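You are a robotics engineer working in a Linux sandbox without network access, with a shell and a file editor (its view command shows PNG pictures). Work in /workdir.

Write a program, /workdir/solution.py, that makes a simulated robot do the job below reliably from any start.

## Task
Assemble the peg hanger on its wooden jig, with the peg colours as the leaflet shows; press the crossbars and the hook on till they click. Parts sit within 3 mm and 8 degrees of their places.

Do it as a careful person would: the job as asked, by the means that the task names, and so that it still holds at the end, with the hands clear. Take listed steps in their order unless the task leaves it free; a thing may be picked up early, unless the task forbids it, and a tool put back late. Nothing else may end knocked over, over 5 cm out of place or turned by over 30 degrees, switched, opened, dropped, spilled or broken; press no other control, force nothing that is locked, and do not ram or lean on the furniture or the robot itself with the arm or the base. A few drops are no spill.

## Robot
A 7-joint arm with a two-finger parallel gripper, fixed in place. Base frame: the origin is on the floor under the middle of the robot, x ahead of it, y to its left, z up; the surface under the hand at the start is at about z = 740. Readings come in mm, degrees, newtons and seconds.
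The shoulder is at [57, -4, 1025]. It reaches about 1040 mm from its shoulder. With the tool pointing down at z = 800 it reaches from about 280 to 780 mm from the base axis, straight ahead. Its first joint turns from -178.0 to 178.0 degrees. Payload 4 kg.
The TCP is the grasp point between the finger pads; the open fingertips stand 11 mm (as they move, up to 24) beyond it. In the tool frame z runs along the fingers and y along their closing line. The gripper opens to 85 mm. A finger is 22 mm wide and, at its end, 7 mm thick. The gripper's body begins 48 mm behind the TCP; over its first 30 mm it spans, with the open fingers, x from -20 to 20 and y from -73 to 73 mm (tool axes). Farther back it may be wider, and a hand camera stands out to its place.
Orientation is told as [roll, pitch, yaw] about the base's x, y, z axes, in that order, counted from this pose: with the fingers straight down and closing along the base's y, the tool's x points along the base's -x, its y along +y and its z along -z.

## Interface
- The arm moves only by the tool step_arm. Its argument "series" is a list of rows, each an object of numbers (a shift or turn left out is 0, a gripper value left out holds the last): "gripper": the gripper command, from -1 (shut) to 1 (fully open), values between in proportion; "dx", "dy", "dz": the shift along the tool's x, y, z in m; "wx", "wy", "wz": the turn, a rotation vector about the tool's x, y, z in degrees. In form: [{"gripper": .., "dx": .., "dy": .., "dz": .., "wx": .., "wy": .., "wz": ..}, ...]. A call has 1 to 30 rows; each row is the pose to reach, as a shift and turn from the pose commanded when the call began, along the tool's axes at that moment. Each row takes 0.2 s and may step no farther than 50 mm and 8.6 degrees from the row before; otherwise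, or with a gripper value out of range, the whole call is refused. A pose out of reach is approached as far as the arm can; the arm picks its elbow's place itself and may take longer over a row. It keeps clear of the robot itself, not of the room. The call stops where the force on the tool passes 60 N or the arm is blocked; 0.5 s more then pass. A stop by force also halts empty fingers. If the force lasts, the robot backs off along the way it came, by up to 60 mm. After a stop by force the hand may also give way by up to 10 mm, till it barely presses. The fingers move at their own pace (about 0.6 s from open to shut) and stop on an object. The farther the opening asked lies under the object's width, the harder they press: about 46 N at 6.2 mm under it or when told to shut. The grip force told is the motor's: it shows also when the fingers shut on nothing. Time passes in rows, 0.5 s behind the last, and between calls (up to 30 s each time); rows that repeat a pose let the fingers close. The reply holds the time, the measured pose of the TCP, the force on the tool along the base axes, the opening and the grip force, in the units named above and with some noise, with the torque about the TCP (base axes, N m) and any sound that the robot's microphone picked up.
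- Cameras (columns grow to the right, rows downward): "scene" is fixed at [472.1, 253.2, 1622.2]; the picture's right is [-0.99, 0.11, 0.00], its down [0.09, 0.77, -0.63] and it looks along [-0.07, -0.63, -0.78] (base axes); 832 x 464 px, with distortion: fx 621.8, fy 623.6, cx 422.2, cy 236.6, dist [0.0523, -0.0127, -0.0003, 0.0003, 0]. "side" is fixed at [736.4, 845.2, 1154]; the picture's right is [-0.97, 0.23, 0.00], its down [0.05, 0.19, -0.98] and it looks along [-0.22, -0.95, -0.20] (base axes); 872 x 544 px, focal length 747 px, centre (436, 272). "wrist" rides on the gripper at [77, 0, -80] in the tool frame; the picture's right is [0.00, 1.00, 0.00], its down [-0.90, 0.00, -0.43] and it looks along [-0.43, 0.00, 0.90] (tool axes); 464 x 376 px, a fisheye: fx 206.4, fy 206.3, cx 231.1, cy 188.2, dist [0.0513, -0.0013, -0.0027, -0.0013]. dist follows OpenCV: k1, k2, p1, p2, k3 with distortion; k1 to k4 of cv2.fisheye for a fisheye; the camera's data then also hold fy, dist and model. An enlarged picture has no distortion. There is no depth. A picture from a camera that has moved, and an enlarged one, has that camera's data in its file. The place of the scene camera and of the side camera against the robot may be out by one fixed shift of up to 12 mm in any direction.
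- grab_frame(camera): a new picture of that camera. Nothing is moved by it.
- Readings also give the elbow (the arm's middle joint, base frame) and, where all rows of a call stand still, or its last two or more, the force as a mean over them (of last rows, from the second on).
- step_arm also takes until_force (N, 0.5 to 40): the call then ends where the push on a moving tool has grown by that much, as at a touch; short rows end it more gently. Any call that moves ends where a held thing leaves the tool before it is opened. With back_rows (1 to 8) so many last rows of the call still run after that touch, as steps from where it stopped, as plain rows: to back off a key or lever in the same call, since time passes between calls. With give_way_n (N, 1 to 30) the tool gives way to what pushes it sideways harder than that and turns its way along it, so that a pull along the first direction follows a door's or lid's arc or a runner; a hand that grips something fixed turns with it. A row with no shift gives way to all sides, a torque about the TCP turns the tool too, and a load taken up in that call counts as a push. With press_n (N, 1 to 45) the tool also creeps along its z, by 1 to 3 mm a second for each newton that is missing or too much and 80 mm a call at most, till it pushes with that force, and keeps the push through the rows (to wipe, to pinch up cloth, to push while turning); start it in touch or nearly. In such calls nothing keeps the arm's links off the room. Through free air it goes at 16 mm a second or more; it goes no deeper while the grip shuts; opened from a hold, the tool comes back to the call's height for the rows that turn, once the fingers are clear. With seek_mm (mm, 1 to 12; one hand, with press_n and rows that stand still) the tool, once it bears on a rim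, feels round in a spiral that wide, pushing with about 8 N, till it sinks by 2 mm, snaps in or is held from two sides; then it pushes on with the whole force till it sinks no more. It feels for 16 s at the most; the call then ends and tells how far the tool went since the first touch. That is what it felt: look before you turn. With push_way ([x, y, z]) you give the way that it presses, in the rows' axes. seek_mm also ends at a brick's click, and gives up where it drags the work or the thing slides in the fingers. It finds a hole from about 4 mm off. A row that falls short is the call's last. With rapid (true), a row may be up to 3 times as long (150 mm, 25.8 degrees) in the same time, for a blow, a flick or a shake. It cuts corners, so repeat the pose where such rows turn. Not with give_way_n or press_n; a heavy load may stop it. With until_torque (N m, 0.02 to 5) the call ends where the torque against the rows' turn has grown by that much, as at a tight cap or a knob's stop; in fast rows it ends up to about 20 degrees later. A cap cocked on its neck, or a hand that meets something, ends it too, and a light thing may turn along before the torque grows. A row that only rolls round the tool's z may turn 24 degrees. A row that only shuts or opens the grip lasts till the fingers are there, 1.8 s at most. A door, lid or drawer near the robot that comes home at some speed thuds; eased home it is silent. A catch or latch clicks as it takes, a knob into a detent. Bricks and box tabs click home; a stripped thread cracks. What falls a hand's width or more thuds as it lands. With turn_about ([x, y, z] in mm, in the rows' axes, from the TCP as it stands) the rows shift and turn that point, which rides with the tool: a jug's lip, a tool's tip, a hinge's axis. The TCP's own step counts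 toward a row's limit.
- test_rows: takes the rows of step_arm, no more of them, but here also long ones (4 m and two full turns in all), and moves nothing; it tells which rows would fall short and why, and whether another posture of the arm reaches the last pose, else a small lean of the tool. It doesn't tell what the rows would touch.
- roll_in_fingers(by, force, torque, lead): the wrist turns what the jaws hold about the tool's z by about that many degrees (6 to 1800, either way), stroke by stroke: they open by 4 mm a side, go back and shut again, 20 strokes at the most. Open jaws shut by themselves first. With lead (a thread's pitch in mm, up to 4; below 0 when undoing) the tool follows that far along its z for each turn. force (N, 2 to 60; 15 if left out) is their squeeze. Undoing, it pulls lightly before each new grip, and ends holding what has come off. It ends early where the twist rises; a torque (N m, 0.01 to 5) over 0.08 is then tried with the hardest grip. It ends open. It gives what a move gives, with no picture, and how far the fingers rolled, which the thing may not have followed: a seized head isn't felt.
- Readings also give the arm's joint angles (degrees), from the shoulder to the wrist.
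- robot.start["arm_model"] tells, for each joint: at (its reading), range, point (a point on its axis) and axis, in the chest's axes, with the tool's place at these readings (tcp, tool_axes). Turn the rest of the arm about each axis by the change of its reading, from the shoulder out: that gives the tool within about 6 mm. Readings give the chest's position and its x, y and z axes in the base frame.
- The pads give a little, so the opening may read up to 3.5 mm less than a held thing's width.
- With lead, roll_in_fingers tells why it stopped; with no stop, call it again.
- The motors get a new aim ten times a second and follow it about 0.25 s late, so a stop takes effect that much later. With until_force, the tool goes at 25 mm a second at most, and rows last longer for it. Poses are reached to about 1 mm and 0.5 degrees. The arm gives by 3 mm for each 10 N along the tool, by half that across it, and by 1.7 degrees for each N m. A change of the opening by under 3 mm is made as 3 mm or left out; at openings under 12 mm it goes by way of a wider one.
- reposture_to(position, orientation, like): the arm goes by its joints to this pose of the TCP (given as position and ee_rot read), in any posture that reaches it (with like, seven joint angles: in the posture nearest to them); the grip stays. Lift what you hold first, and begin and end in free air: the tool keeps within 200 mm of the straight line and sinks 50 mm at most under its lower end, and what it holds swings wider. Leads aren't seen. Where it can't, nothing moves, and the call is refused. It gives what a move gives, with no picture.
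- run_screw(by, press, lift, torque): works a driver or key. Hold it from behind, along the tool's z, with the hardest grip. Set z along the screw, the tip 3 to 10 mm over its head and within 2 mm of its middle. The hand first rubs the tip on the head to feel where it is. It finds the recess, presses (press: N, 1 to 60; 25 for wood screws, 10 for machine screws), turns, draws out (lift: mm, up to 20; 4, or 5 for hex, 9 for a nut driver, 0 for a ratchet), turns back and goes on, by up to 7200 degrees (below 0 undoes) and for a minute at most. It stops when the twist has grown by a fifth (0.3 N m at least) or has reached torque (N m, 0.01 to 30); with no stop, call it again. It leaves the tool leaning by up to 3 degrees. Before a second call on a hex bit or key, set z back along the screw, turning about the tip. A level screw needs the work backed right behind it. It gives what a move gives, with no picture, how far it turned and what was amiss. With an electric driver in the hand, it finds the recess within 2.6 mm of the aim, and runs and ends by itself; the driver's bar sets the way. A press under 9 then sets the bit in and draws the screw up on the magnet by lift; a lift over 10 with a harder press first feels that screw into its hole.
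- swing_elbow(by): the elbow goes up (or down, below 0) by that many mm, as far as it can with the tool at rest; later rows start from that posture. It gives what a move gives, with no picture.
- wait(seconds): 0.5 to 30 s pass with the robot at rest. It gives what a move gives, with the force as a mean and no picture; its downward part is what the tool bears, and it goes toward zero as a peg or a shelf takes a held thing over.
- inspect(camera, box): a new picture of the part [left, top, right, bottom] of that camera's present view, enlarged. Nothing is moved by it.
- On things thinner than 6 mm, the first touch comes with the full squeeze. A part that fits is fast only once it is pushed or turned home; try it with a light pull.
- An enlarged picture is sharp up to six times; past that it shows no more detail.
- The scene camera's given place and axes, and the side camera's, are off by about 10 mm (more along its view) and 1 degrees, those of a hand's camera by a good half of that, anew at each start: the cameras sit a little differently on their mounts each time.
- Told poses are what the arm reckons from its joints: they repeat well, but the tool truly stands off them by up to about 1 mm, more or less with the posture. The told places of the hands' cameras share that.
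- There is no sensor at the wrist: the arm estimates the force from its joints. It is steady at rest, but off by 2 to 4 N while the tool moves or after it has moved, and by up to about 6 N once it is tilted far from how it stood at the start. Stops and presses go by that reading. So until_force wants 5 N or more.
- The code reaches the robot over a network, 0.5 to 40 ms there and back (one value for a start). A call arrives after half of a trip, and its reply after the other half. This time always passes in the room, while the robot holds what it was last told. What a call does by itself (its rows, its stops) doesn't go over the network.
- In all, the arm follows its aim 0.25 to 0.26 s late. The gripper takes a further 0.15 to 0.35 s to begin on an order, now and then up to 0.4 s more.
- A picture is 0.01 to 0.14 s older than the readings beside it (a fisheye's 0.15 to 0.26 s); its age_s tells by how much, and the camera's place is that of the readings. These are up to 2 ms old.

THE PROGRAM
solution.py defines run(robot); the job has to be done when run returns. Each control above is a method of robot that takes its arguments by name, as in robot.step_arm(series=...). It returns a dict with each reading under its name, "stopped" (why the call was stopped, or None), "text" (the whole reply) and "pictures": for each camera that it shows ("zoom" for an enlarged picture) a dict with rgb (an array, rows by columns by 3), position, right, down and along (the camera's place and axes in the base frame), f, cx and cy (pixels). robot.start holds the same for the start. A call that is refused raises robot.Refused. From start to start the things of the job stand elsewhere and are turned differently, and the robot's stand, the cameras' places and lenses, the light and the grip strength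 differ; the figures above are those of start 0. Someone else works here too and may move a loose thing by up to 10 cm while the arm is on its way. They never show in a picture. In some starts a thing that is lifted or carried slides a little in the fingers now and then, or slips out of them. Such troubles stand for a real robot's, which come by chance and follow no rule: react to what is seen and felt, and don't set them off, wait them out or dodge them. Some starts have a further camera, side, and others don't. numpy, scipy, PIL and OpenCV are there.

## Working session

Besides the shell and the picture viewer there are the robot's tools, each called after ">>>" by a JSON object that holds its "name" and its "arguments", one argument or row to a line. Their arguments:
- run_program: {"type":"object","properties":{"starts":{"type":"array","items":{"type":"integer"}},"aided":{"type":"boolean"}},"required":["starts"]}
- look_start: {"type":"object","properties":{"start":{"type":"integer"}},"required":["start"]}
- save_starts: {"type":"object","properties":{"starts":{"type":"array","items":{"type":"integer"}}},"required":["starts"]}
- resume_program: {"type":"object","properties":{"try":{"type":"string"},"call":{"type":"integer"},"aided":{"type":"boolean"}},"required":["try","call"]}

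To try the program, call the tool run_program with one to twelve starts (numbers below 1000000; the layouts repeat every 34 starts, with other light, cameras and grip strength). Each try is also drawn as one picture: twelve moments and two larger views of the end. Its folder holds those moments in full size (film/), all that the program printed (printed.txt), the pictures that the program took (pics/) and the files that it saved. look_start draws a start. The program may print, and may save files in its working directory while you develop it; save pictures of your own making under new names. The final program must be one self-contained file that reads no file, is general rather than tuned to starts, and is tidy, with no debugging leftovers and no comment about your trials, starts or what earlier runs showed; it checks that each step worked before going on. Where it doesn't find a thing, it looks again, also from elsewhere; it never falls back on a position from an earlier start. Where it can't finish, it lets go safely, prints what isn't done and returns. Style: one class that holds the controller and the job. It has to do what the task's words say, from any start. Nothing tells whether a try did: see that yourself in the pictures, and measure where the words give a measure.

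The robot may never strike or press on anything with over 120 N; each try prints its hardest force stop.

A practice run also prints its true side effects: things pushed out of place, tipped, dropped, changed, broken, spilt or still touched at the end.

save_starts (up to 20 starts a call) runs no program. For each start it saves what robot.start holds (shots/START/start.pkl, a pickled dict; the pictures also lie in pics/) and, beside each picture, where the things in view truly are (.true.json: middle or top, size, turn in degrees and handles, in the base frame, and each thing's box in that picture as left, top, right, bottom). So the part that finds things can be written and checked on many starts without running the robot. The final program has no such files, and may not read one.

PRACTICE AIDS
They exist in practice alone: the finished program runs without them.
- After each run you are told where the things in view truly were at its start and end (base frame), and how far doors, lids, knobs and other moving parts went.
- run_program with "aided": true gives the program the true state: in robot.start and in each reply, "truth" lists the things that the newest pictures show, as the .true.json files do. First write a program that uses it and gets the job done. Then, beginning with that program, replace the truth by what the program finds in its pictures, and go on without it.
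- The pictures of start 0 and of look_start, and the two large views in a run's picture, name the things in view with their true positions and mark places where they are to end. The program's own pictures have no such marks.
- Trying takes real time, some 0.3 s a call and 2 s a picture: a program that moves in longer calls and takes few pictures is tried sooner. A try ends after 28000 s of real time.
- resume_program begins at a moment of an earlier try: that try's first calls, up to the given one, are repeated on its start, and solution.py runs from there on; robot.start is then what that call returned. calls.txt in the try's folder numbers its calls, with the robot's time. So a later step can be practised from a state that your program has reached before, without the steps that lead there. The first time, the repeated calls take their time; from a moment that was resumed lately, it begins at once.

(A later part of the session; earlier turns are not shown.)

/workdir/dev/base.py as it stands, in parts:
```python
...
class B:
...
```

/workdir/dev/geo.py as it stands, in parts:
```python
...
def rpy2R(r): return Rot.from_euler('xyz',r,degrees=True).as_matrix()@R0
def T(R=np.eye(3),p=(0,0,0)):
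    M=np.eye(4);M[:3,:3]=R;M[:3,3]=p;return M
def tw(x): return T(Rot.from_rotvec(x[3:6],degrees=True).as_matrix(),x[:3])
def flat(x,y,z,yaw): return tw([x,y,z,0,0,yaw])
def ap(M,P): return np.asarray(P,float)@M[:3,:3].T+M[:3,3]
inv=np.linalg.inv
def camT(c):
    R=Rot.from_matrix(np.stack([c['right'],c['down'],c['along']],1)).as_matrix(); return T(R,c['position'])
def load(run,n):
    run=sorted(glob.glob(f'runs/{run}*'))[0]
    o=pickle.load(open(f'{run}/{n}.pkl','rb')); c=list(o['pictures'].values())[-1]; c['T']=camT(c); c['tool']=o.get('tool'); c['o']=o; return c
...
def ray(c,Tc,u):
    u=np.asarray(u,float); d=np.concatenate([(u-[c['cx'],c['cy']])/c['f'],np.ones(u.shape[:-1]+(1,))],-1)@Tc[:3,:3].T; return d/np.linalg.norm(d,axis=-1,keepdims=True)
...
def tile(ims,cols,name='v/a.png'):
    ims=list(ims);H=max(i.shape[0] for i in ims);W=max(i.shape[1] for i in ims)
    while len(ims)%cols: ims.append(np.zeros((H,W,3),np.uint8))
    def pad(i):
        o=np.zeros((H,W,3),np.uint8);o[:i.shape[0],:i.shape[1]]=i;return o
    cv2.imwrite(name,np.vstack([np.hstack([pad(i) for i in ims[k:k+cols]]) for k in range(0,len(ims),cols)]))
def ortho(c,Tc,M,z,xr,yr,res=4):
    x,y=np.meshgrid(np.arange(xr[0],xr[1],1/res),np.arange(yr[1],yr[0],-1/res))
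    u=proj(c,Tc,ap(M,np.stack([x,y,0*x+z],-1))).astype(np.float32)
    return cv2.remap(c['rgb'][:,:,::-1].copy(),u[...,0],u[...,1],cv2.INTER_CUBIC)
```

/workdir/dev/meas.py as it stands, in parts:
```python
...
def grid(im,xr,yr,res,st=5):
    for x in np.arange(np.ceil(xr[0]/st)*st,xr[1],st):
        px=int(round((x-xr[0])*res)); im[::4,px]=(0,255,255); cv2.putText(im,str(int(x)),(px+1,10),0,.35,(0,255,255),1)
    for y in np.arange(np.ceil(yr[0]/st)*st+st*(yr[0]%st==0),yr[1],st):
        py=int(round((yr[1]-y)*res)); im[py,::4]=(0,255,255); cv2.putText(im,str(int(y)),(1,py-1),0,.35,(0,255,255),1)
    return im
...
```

>>> {"name": "run_program", "arguments": {
  "starts": [3,10,12,16,17,20,29]
}}

```text
start 3: the program ran to its end; ended at 2 s after 1 calls; force stops 0; side effects: none; picture: runs/008_start3/film.png
truly, at the start (base frame, mm): hanger spine middle [809.0, -162.0, 754.0], turned 124.0 degrees; red peg middle [343.0, -484.0, 779.0], turned -135.0 degrees; red peg middle [343.0, -428.0, 779.0], turned -135.0 degrees; red peg middle [315.0, -569.0, 779.0], turned -135.0 degrees; red peg middle [315.0, -513.0, 779.0], turned -135.0 degrees; yellow peg middle [258.0, -513.0, 779.0], turned -135.0 degrees; yellow peg middle [400.0, -484.0, 779.0], turned -135.0 degrees; yellow peg middle [315.0, -456.0, 779.0], turned -135.0 degrees; yellow peg middle [343.0, -541.0, 779.0], turned -135.0 degrees; blue peg middle [371.0, -513.0, 779.0], turned -135.0 degrees; blue peg middle [287.0, -484.0, 779.0], turned -135.0 degrees; blue peg middle [371.0, -456.0, 779.0], turned -135.0 degrees; blue peg middle [287.0, -541.0, 779.0], turned -135.0 degrees; white crossbar middle [616.0, -201.0, 744.0], turned 37.0 degrees; white crossbar middle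 [690.0, -185.0, 744.0], turned -138.0 degrees; white crossbar middle [779.0, -218.0, 744.0], turned -135.0 degrees
truly, at the end (base frame, mm): hanger spine middle [809.0, -162.0, 754.0], turned 124.0 degrees; red peg middle [343.0, -484.0, 779.0], turned -135.0 degrees; red peg middle [343.0, -428.0, 779.0], turned -135.0 degrees; red peg middle [315.0, -569.0, 779.0], turned -135.0 degrees; red peg middle [315.0, -513.0, 779.0], turned -135.0 degrees; yellow peg middle [258.0, -513.0, 779.0], turned -135.0 degrees; yellow peg middle [400.0, -484.0, 779.0], turned -135.0 degrees; yellow peg middle [315.0, -456.0, 779.0], turned -135.0 degrees; yellow peg middle [343.0, -541.0, 779.0], turned -135.0 degrees; blue peg middle [371.0, -513.0, 779.0], turned -135.0 degrees; blue peg middle [287.0, -484.0, 779.0], turned -135.0 degrees; blue peg middle [371.0, -456.0, 779.0], turned -135.0 degrees; blue peg middle [287.0, -541.0, 779.0], turned -135.0 degrees; white crossbar middle [616.0, -201.0, 744.0], turned 37.0 degrees; white crossbar middle [690.0, -185.0, 744.0], turned -138.0 degrees; white crossbar middle [779.0, -218.0, 744.0], turned -135.0 degrees

start 10: the program ran to its end; ended at 35 s after 27 calls; force stops 0; side effects: none; picture: runs/008_start10/film.png
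truly, at the start (base frame, mm): hanger spine middle [770.0, -325.0, 754.0], turned 96.0 degrees; red peg middle [237.0, -590.0, 779.0], turned -135.0 degrees; red peg middle [237.0, -534.0, 779.0], turned -135.0 degrees; red peg middle [209.0, -675.0, 779.0], turned -135.0 degrees; red peg middle [209.0, -619.0, 779.0], turned -135.0 degrees; yellow peg middle [152.0, -619.0, 779.0], turned -135.0 degrees; yellow peg middle [293.0, -590.0, 779.0], turned -135.0 degrees; yellow peg middle [209.0, -562.0, 779.0], turned -135.0 degrees; yellow peg middle [237.0, -647.0, 779.0], turned -135.0 degrees; blue peg middle [265.0, -619.0, 779.0], turned -135.0 degrees; blue peg middle [180.0, -590.0, 779.0], turned -135.0 degrees; blue peg middle [265.0, -562.0, 779.0], turned -135.0 degrees; blue peg middle [180.0, -647.0, 779.0], turned -135.0 degrees; white crossbar middle [558.0, -357.0, 744.0], turned -124.0 degrees; white crossbar middle [607.0, -311.0, 744.0], turned -135.0 degrees; white crossbar middle [483.0, -250.0, 744.0], turned 142.0 degrees
truly, at the end (base frame, mm): hanger spine middle [770.0, -325.0, 754.0], turned 96.0 degrees; red peg middle [237.0, -590.0, 779.0], turned -135.0 degrees; red peg middle [237.0, -534.0, 779.0], turned -135.0 degrees; red peg middle [209.0, -675.0, 779.0], turned -135.0 degrees; red peg middle [209.0, -619.0, 779.0], turned -135.0 degrees; yellow peg middle [152.0, -619.0, 779.0], turned -135.0 degrees; yellow peg middle [293.0, -590.0, 779.0], turned -135.0 degrees; yellow peg middle [209.0, -562.0, 779.0], turned -135.0 degrees; yellow peg middle [237.0, -647.0, 779.0], turned -135.0 degrees; blue peg middle [265.0, -619.0, 779.0], turned -135.0 degrees; blue peg middle [180.0, -590.0, 779.0], turned -135.0 degrees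; blue peg middle [265.0, -562.0, 779.0], turned -135.0 degrees; blue peg middle [180.0, -647.0, 779.0], turned -135.0 degrees; white crossbar middle [558.0, -357.0, 744.0], turned -124.0 degrees; white crossbar middle [607.0, -311.0, 744.0], turned -135.0 degrees; white crossbar middle [483.0, -250.0, 744.0], turned 142.0 degrees

start 12: the program ran to its end; ended at 23 s after 18 calls; force stops 0; side effects: none; picture: runs/008_start12/film.png
truly, at the start (base frame, mm): hanger spine middle [735.0, -242.0, 754.0], turned -64.0 degrees; red peg middle [272.0, -626.0, 779.0], turned -135.0 degrees; red peg middle [272.0, -569.0, 779.0], turned -135.0 degrees; red peg middle [244.0, -711.0, 779.0], turned -135.0 degrees; red peg middle [244.0, -654.0, 779.0], turned -135.0 degrees; yellow peg middle [188.0, -654.0, 779.0], turned -135.0 degrees; yellow peg middle [329.0, -626.0, 779.0], turned -135.0 degrees; yellow peg middle [244.0, -597.0, 779.0], turned -135.0 degrees; yellow peg middle [273.0, -682.0, 779.0], turned -135.0 degrees; blue peg middle [301.0, -654.0, 779.0], turned -135.0 degrees; blue peg middle [216.0, -626.0, 779.0], turned -135.0 degrees; blue peg middle [301.0, -597.0, 779.0], turned -135.0 degrees; blue peg middle [216.0, -682.0, 779.0], turned -135.0 degrees; white crossbar middle [591.0, -378.0, 744.0], turned -135.0 degrees; white crossbar middle [626.0, -343.0, 744.0], turned -135.0 degrees; white crossbar middle [661.0, -307.0, 744.0], turned -135.0 degrees
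truly, at the end (base frame, mm): hanger spine middle [735.0, -242.0, 754.0], turned -64.0 degrees; red peg middle [272.0, -626.0, 779.0], turned -135.0 degrees; red peg middle [272.0, -569.0, 779.0], turned -135.0 degrees; red peg middle [244.0, -711.0, 779.0], turned -135.0 degrees; red peg middle [244.0, -654.0, 779.0], turned -135.0 degrees; yellow peg middle [188.0, -654.0, 779.0], turned -135.0 degrees; yellow peg middle [329.0, -626.0, 779.0], turned -135.0 degrees; yellow peg middle [244.0, -597.0, 779.0], turned -135.0 degrees; yellow peg middle [273.0, -682.0, 779.0], turned -135.0 degrees; blue peg middle [301.0, -654.0, 779.0], turned -135.0 degrees; blue peg middle [216.0, -626.0, 779.0], turned -135.0 degrees; blue peg middle [301.0, -597.0, 779.0], turned -135.0 degrees; blue peg middle [216.0, -682.0, 779.0], turned -135.0 degrees; white crossbar middle [591.0, -378.0, 744.0], turned -135.0 degrees; white crossbar middle [626.0, -343.0, 744.0], turned -135.0 degrees; white crossbar middle [661.0, -307.0, 744.0], turned -135.0 degrees

start 16: the program ran to its end; ended at 33 s after 27 calls; force stops 0; side effects: none; picture: runs/008_start16/film.png
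truly, at the start (base frame, mm): hanger spine middle [736.0, -246.0, 754.0], turned -41.0 degrees; red peg middle [308.0, -590.0, 779.0], turned -135.0 degrees; red peg middle [308.0, -534.0, 779.0], turned -135.0 degrees; red peg middle [280.0, -675.0, 779.0], turned -135.0 degrees; red peg middle [280.0, -619.0, 779.0], turned -135.0 degrees; yellow peg middle [223.0, -619.0, 779.0], turned -135.0 degrees; yellow peg middle [364.0, -590.0, 779.0], turned -135.0 degrees; yellow peg middle [280.0, -562.0, 779.0], turned -135.0 degrees; yellow peg middle [308.0, -647.0, 779.0], turned -135.0 degrees; blue peg middle [336.0, -619.0, 779.0], turned -135.0 degrees; blue peg middle [251.0, -590.0, 779.0], turned -135.0 degrees; blue peg middle [336.0, -562.0, 779.0], turned -135.0 degrees; blue peg middle [251.0, -647.0, 779.0], turned -135.0 degrees; white crossbar middle [598.0, -347.0, 744.0], turned -117.0 degrees; white crossbar middle [647.0, -297.0, 744.0], turned -138.0 degrees; white crossbar middle [682.0, -268.0, 744.0], turned -136.0 degrees
truly, at the end (base frame, mm): hanger spine middle [736.0, -246.0, 754.0], turned -41.0 degrees; red peg middle [308.0, -590.0, 779.0], turned -135.0 degrees; red peg middle [308.0, -534.0, 779.0], turned -135.0 degrees; red peg middle [280.0, -675.0, 779.0], turned -135.0 degrees; red peg middle [280.0, -619.0, 779.0], turned -135.0 degrees; yellow peg middle [223.0, -619.0, 779.0], turned -135.0 degrees; yellow peg middle [364.0, -590.0, 779.0], turned -135.0 degrees; yellow peg middle [280.0, -562.0, 779.0], turned -135.0 degrees; yellow peg middle [308.0, -647.0, 779.0], turned -135.0 degrees; blue peg middle [336.0, -619.0, 779.0], turned -135.0 degrees; blue peg middle [251.0, -590.0, 779.0], turned -135.0 degrees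; blue peg middle [336.0, -562.0, 779.0], turned -135.0 degrees; blue peg middle [251.0, -647.0, 779.0], turned -135.0 degrees; white crossbar middle [598.0, -347.0, 744.0], turned -117.0 degrees; white crossbar middle [647.0, -297.0, 744.0], turned -138.0 degrees; white crossbar middle [682.0, -268.0, 744.0], turned -136.0 degrees

start 17: the program ran to its end; ended at 35 s after 27 calls; force stops 0; side effects: none; picture: runs/008_start17/film.png
truly, at the start (base frame, mm): hanger spine middle [613.0, -253.0, 754.0], turned -44.0 degrees; red peg middle [202.0, -555.0, 779.0], turned -135.0 degrees; red peg middle [202.0, -498.0, 779.0], turned -135.0 degrees; red peg middle [173.0, -640.0, 779.0], turned -135.0 degrees; red peg middle [173.0, -583.0, 779.0], turned -135.0 degrees; yellow peg middle [117.0, -583.0, 779.0], turned -135.0 degrees; yellow peg middle [258.0, -555.0, 779.0], turned -135.0 degrees; yellow peg middle [173.0, -527.0, 779.0], turned -135.0 degrees; yellow peg middle [202.0, -612.0, 779.0], turned -135.0 degrees; blue peg middle [230.0, -583.0, 779.0], turned -135.0 degrees; blue peg middle [145.0, -555.0, 779.0], turned -135.0 degrees; blue peg middle [230.0, -527.0, 779.0], turned -135.0 degrees; blue peg middle [145.0, -612.0, 779.0], turned -135.0 degrees; white crossbar middle [510.0, -318.0, 744.0], turned -139.0 degrees; white crossbar middle [559.0, -271.0, 744.0], turned -131.0 degrees; white crossbar middle [359.0, -275.0, 744.0], turned -40.0 degrees
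truly, at the end (base frame, mm): hanger spine middle [613.0, -253.0, 754.0], turned -44.0 degrees; red peg middle [202.0, -555.0, 779.0], turned -135.0 degrees; red peg middle [202.0, -498.0, 779.0], turned -135.0 degrees; red peg middle [173.0, -640.0, 779.0], turned -135.0 degrees; red peg middle [173.0, -583.0, 779.0], turned -135.0 degrees; yellow peg middle [117.0, -583.0, 779.0], turned -135.0 degrees; yellow peg middle [258.0, -555.0, 779.0], turned -135.0 degrees; yellow peg middle [173.0, -527.0, 779.0], turned -135.0 degrees; yellow peg middle [202.0, -612.0, 779.0], turned -135.0 degrees; blue peg middle [230.0, -583.0, 779.0], turned -135.0 degrees; blue peg middle [145.0, -555.0, 779.0], turned -135.0 degrees; blue peg middle [230.0, -527.0, 779.0], turned -135.0 degrees; blue peg middle [145.0, -612.0, 779.0], turned -135.0 degrees; white crossbar middle [510.0, -318.0, 744.0], turned -139.0 degrees; white crossbar middle [559.0, -271.0, 744.0], turned -131.0 degrees; white crossbar middle [359.0, -275.0, 744.0], turned -40.0 degrees

start 20: the program ran to its end; ended at 2 s after 1 calls; force stops 0; side effects: none; picture: runs/008_start20/film.png
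truly, at the start (base frame, mm): hanger spine middle [747.0, -153.0, 754.0], turned -45.0 degrees; red peg middle [308.0, -520.0, 779.0], turned -135.0 degrees; red peg middle [308.0, -463.0, 779.0], turned -135.0 degrees; red peg middle [280.0, -604.0, 779.0], turned -135.0 degrees; red peg middle [280.0, -548.0, 779.0], turned -135.0 degrees; yellow peg middle [223.0, -548.0, 779.0], turned -135.0 degrees; yellow peg middle [364.0, -520.0, 779.0], turned -135.0 degrees; yellow peg middle [280.0, -491.0, 779.0], turned -135.0 degrees; yellow peg middle [308.0, -576.0, 779.0], turned -135.0 degrees; blue peg middle [336.0, -548.0, 779.0], turned -135.0 degrees; blue peg middle [251.0, -520.0, 779.0], turned -135.0 degrees; blue peg middle [336.0, -491.0, 779.0], turned -135.0 degrees; blue peg middle [251.0, -576.0, 779.0], turned -135.0 degrees; white crossbar middle [520.0, -261.0, 744.0], turned 131.0 degrees; white crossbar middle [659.0, -234.0, 744.0], turned -137.0 degrees; white crossbar middle [681.0, -170.0, 744.0], turned -138.0 degrees
truly, at the end (base frame, mm): hanger spine middle [747.0, -153.0, 754.0], turned -45.0 degrees; red peg middle [308.0, -520.0, 779.0], turned -135.0 degrees; red peg middle [308.0, -463.0, 779.0], turned -135.0 degrees; red peg middle [280.0, -604.0, 779.0], turned -135.0 degrees; red peg middle [280.0, -548.0, 779.0], turned -135.0 degrees; yellow peg middle [223.0, -548.0, 779.0], turned -135.0 degrees; yellow peg middle [364.0, -520.0, 779.0], turned -135.0 degrees; yellow peg middle [280.0, -491.0, 779.0], turned -135.0 degrees; yellow peg middle [308.0, -576.0, 779.0], turned -135.0 degrees; blue peg middle [336.0, -548.0, 779.0], turned -135.0 degrees; blue peg middle [251.0, -520.0, 779.0], turned -135.0 degrees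; blue peg middle [336.0, -491.0, 779.0], turned -135.0 degrees; blue peg middle [251.0, -576.0, 779.0], turned -135.0 degrees; white crossbar middle [520.0, -261.0, 744.0], turned 131.0 degrees; white crossbar middle [659.0, -234.0, 744.0], turned -137.0 degrees; white crossbar middle [681.0, -170.0, 744.0], turned -138.0 degrees

start 29: the program ran to its end; ended at 35 s after 27 calls; force stops 0; side effects: none; picture: runs/008_start29/film.png
truly, at the start (base frame, mm): hanger spine middle [750.0, -187.0, 754.0], turned -52.0 degrees; red peg middle [343.0, -555.0, 779.0], turned -135.0 degrees; red peg middle [343.0, -499.0, 779.0], turned -135.0 degrees; red peg middle [315.0, -640.0, 779.0], turned -135.0 degrees; red peg middle [315.0, -583.0, 779.0], turned -135.0 degrees; yellow peg middle [258.0, -583.0, 779.0], turned -135.0 degrees; yellow peg middle [400.0, -555.0, 779.0], turned -135.0 degrees; yellow peg middle [315.0, -527.0, 779.0], turned -135.0 degrees; yellow peg middle [343.0, -612.0, 779.0], turned -135.0 degrees; blue peg middle [371.0, -583.0, 779.0], turned -135.0 degrees; blue peg middle [286.0, -555.0, 779.0], turned -135.0 degrees; blue peg middle [371.0, -527.0, 779.0], turned -135.0 degrees; blue peg middle [286.0, -612.0, 779.0], turned -135.0 degrees; white crossbar middle [638.0, -274.0, 744.0], turned -135.0 degrees; white crossbar middle [692.0, -251.0, 744.0], turned -133.0 degrees; white crossbar middle [732.0, -237.0, 744.0], turned -135.0 degrees
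truly, at the end (base frame, mm): hanger spine middle [750.0, -187.0, 754.0], turned -52.0 degrees; red peg middle [343.0, -555.0, 779.0], turned -135.0 degrees; red peg middle [343.0, -499.0, 779.0], turned -135.0 degrees; red peg middle [315.0, -640.0, 779.0], turned -135.0 degrees; red peg middle [315.0, -583.0, 779.0], turned -135.0 degrees; yellow peg middle [258.0, -583.0, 779.0], turned -135.0 degrees; yellow peg middle [400.0, -555.0, 779.0], turned -135.0 degrees; yellow peg middle [315.0, -527.0, 779.0], turned -135.0 degrees; yellow peg middle [343.0, -612.0, 779.0], turned -135.0 degrees; blue peg middle [371.0, -583.0, 779.0], turned -135.0 degrees; blue peg middle [286.0, -555.0, 779.0], turned -135.0 degrees; blue peg middle [371.0, -527.0, 779.0], turned -135.0 degrees; blue peg middle [286.0, -612.0, 779.0], turned -135.0 degrees; white crossbar middle [638.0, -274.0, 744.0], turned -135.0 degrees; white crossbar middle [692.0, -251.0, 744.0], turned -133.0 degrees; white crossbar middle [732.0, -237.0, 744.0], turned -135.0 degrees
```

```bash
cd /workdir; for s in 3 20 12; do tail -n 16 runs/008_start$s/log.txt | grep -vE "^(chest|wrist|open|finger|elbow|clock|position|ee_rot)" | tail -n 4 | cut -c1-420; echo; done; python3 - <<'E'
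import sys; sys.path.insert(0,'dev')
from geo import *
ims=[]
for r in ['007_start2','007_start4','007_start8','008_start10','008_start16','008_start17','008_start29']:
    im=load(r,'h0')['rgb'][:,:,::-1].copy(); cv2.putText(im,r,(5,20),0,.7,(0,255,255),2); ims.append(im)
ims.append(load('008_start12','o1')['rgb'][:,:,::-1])
tile(ims,4)
E
```

```text
go [ 551.7 -289.9 1040. ] 45 0.0 -> [549.4, -158.0, 1027.0] [-0.1, -0.4, 25.5] [0.0, -0.2, 3.1] 85.1 None [-48.0, 68.4, -112.7, 70.1, 75.5, 117.2, 175.4]
joint angles: [-48.0, 68.4, -112.7, 70.1, 75.5, 117.2, 175.4]
out of reach, approached as far as the arm can: row 5 (row 5: joint 6, 7 at its end (1 is at the shoulder); short by 45.0 mm and 7.0 degrees)
joints allow a turn about the tool's z of: [360.0, 0.0]

go [ 516.4 -325.2 1040. ] 45 0.0 -> [487.1, -190.0, 1067.5] [-0.1, 0.1, 22.7] [2.3, 0.3, 0.0] 85.2 None [118.5, -62.1, 65.6, 76.9, 65.3, 117.6, 175.1]
joint angles: [118.5, -62.1, 65.6, 76.9, 65.3, 117.6, 175.1]
out of reach, approached as far as the arm can: row 4 (row 4: joint 6, 7 at its end (1 is at the shoulder); short by 18.0 mm and 3.0 degrees)
joints allow a turn about the tool's z of: [360.0, 0.0]

go [ 268.9 -657.5 1000. ] 135 0 -> [282.2, -641.5, 999.1] [-0.1, 0.2, 139.6] [0.7, -0.6, 0.8] 85.2 None [-71.1, 66.4, -1.7, 2.3, 1.5, 111.2, 30.5]
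joint angles: [-71.1, 66.4, -1.7, 2.3, 1.5, 111.2, 30.5]
out of reach, approached as far as the arm can: row 12 (row 12: joint 4 at its end (1 is at the shoulder); short by 21.0 mm and 5.0 degrees)
joints allow a turn about the tool's z of: [200.0, -140.0]
```

View /workdir/v/a.png

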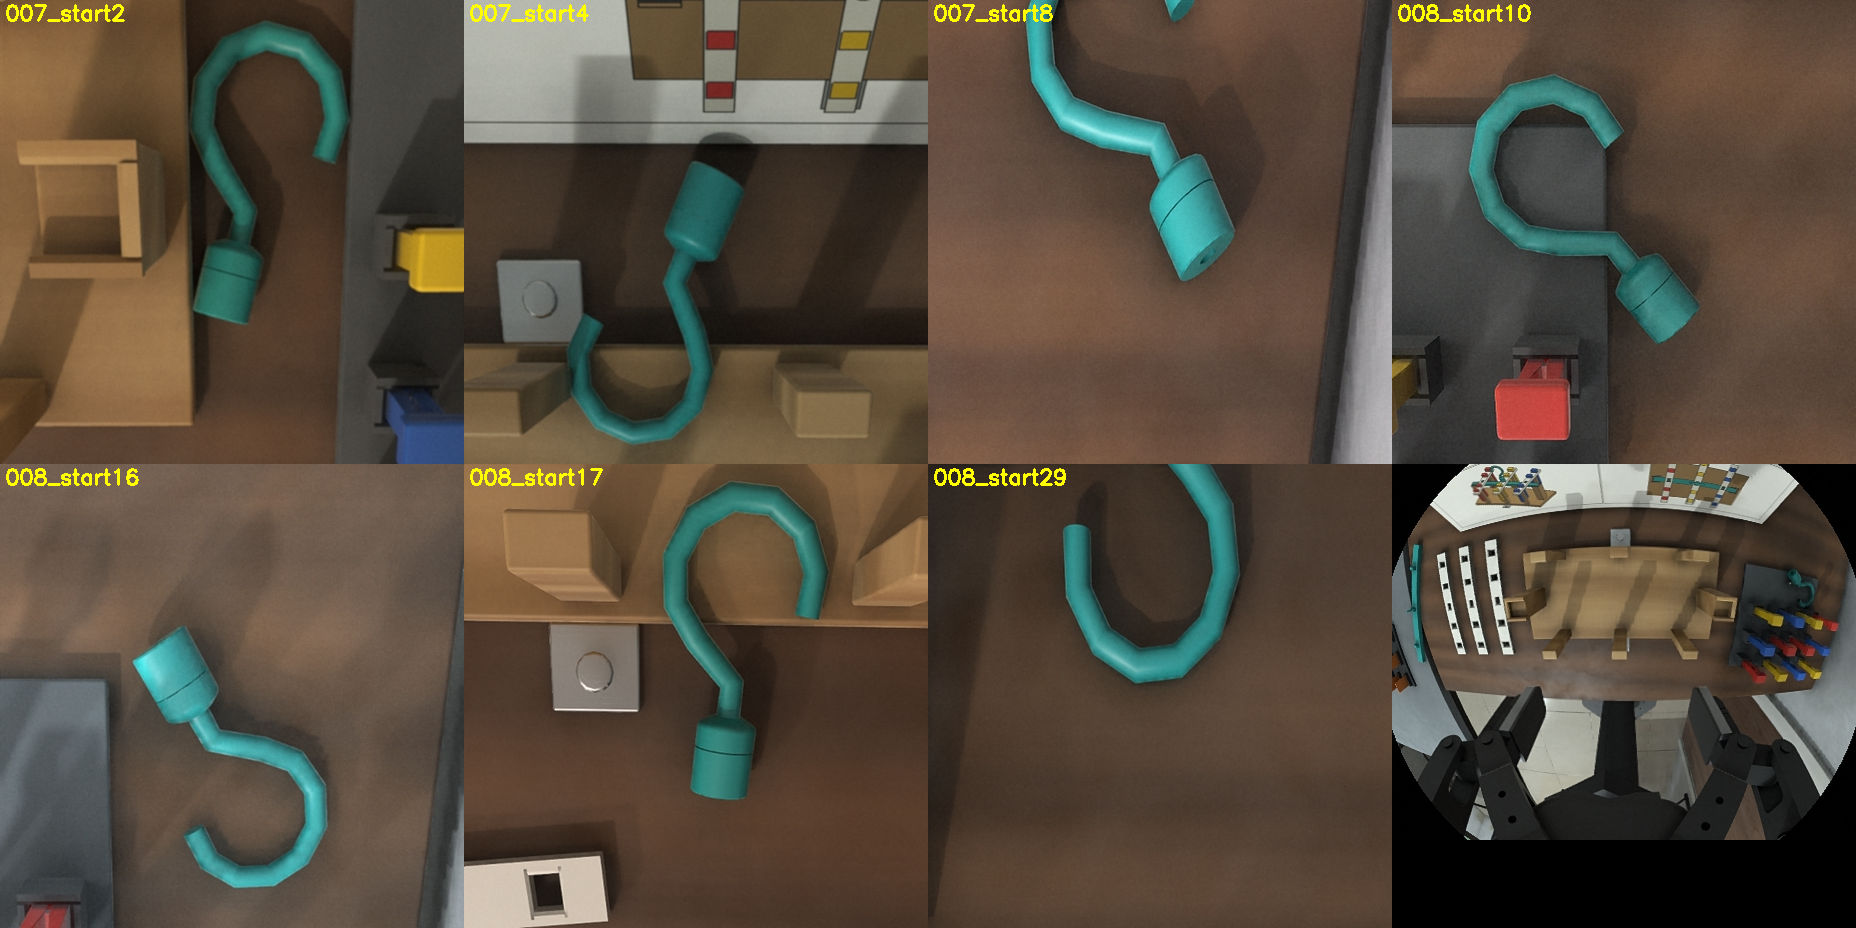

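```bash
cd /workdir; python3 - <<'E'
import sys; sys.path.insert(0,'dev')
from geo import *
from meas import grid,he
np.set_printoptions(suppress=True,linewidth=200,precision=2)
rel=[]
for s in range(34):
    d=pickle.load(open(f'shots/{s}/start.pkl','rb')); j=d['joint angles']
    if j[1]<0 or abs(j[2])>60 or j[6]>0 or j[5]<0: print(s,j,d['elbow'])
    rel.append(inv(T(rpy2R(d['ee_rot']),d['position']))@camT(d['pictures']['wrist']))
print(np.round(np.mean(rel,0),4).tolist(),np.std(rel,0)[:3,3])
J=flat(395.96,-430.06,740,44.93)
# side camera: tool silhouettes
c=load('005','t0'); Tt=T(rpy2R([0.1,0,0]),[307.4,-346.3,1102.1])
a=grid(ortho(c,c['T'],Tt@tw([0,0,0,90,0,0])@tw([0,0,0,0,0,180]),0,[-130,130],[-40,330],2.4),[-130,130],[-40,330],2.4,20)
c=load('005','t2'); t=c['tool']; Tt=T(rpy2R(t['ee_rot']),t['position'])
b=grid(ortho(c,c['T'],Tt@tw([0,0,0,0,0,90])@tw([0,0,0,90,0,0])@tw([0,0,0,0,0,180]),0,[-100,100],[-40,330],2.4),[-100,100],[-40,330],2.4,20)
c=load('006','j3'); m=grid(ortho(c,c['T']@he,J@tw([0,0,0,0,0,180]),0,[-400,450],[-240,330],1),[-400,450],[-240,330],1,50)
cv2.imwrite('v/a.png',np.hstack([a,b,np.vstack([m,np.zeros((a.shape[0]-m.shape[0],m.shape[1],3),np.uint8)])]))
# leaflet corners and room from scene+side of start 0
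d=pickle.load(open('shots/0/start.pkl','rb')); sc,sd=d['pictures']['scene'],d['pictures']['side']
def tri(u,v):
    m=(np.array(u)-[sc['cx'],sc['cy']])/[sc['f'],sc['fy']]; m/=1+sc['dist'][0]*(m@m); 
    A=[];B=[]
    for o,r in((sc['position'],camT(sc)[:3,:3]@np.r_[m,1]),(sd['position'],ray(sd,camT(sd),v))):
        r=r/np.linalg.norm(r);Q=np.eye(3)-np.outer(r,r);A.append(Q);B.append(Q@o)
    return ap(inv(J),np.linalg.solve(sum(A),sum(B))), ap(inv(J),sc['position']+(lambda r:r*(740-sc['position'][2])/r[2])(camT(sc)[:3,:3]@np.r_[m,1]))
for n,u,v in[('TL',(188,133),(265,209)),('TR',(383,8),(407,191)),('BL',(292,291),(335,373)),('tableFR',(631,155),(629,314)),('corner',(438,65),(441,300)),('tableBL',(146,288),(180,368))]: print(n,*tri(u,v))
E
```

```text
3 [-29.6, 37.5, -58.4, 77.4, 31.6, 81.9, 152.5] [275.2, -132.2, 1362.0]
20 [121.2, -42.9, 77.6, 84.9, 42.9, 102.1, 143.1] [215.0, -235.8, 1337.1]
24 [55.1, 29.0, 99.8, 90.7, -28.6, 94.1, -136.2] [190.0, 163.9, 1389.9]
[[0.0002, -0.9029, -0.4299, 76.9113], [1.0, 0.0002, 0.0001, -0.0411], [0.0, -0.4299, 0.9029, -79.5796], [0.0, 0.0, 0.0, 1.0]] [0.37 0.4  0.16]
TL [ 203.79 -271.11  265.26] [  61.67 -575.57    0.  ]
TR [-231.93 -269.99  262.34] [-556.53 -570.16    0.  ]
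BL [ 203.9  -121.71   -6.08] [ 205.83 -117.14    0.  ]
tableFR [-467.48  175.39  -10.4 ] [-457.03  181.22    0.  ]
corner [-516.88 -355.75  -55.55] [-453.9  -311.56   -0.  ]
tableBL [ 360.46 -312.91   11.15] [ 354.29 -314.74   -0.  ]
```

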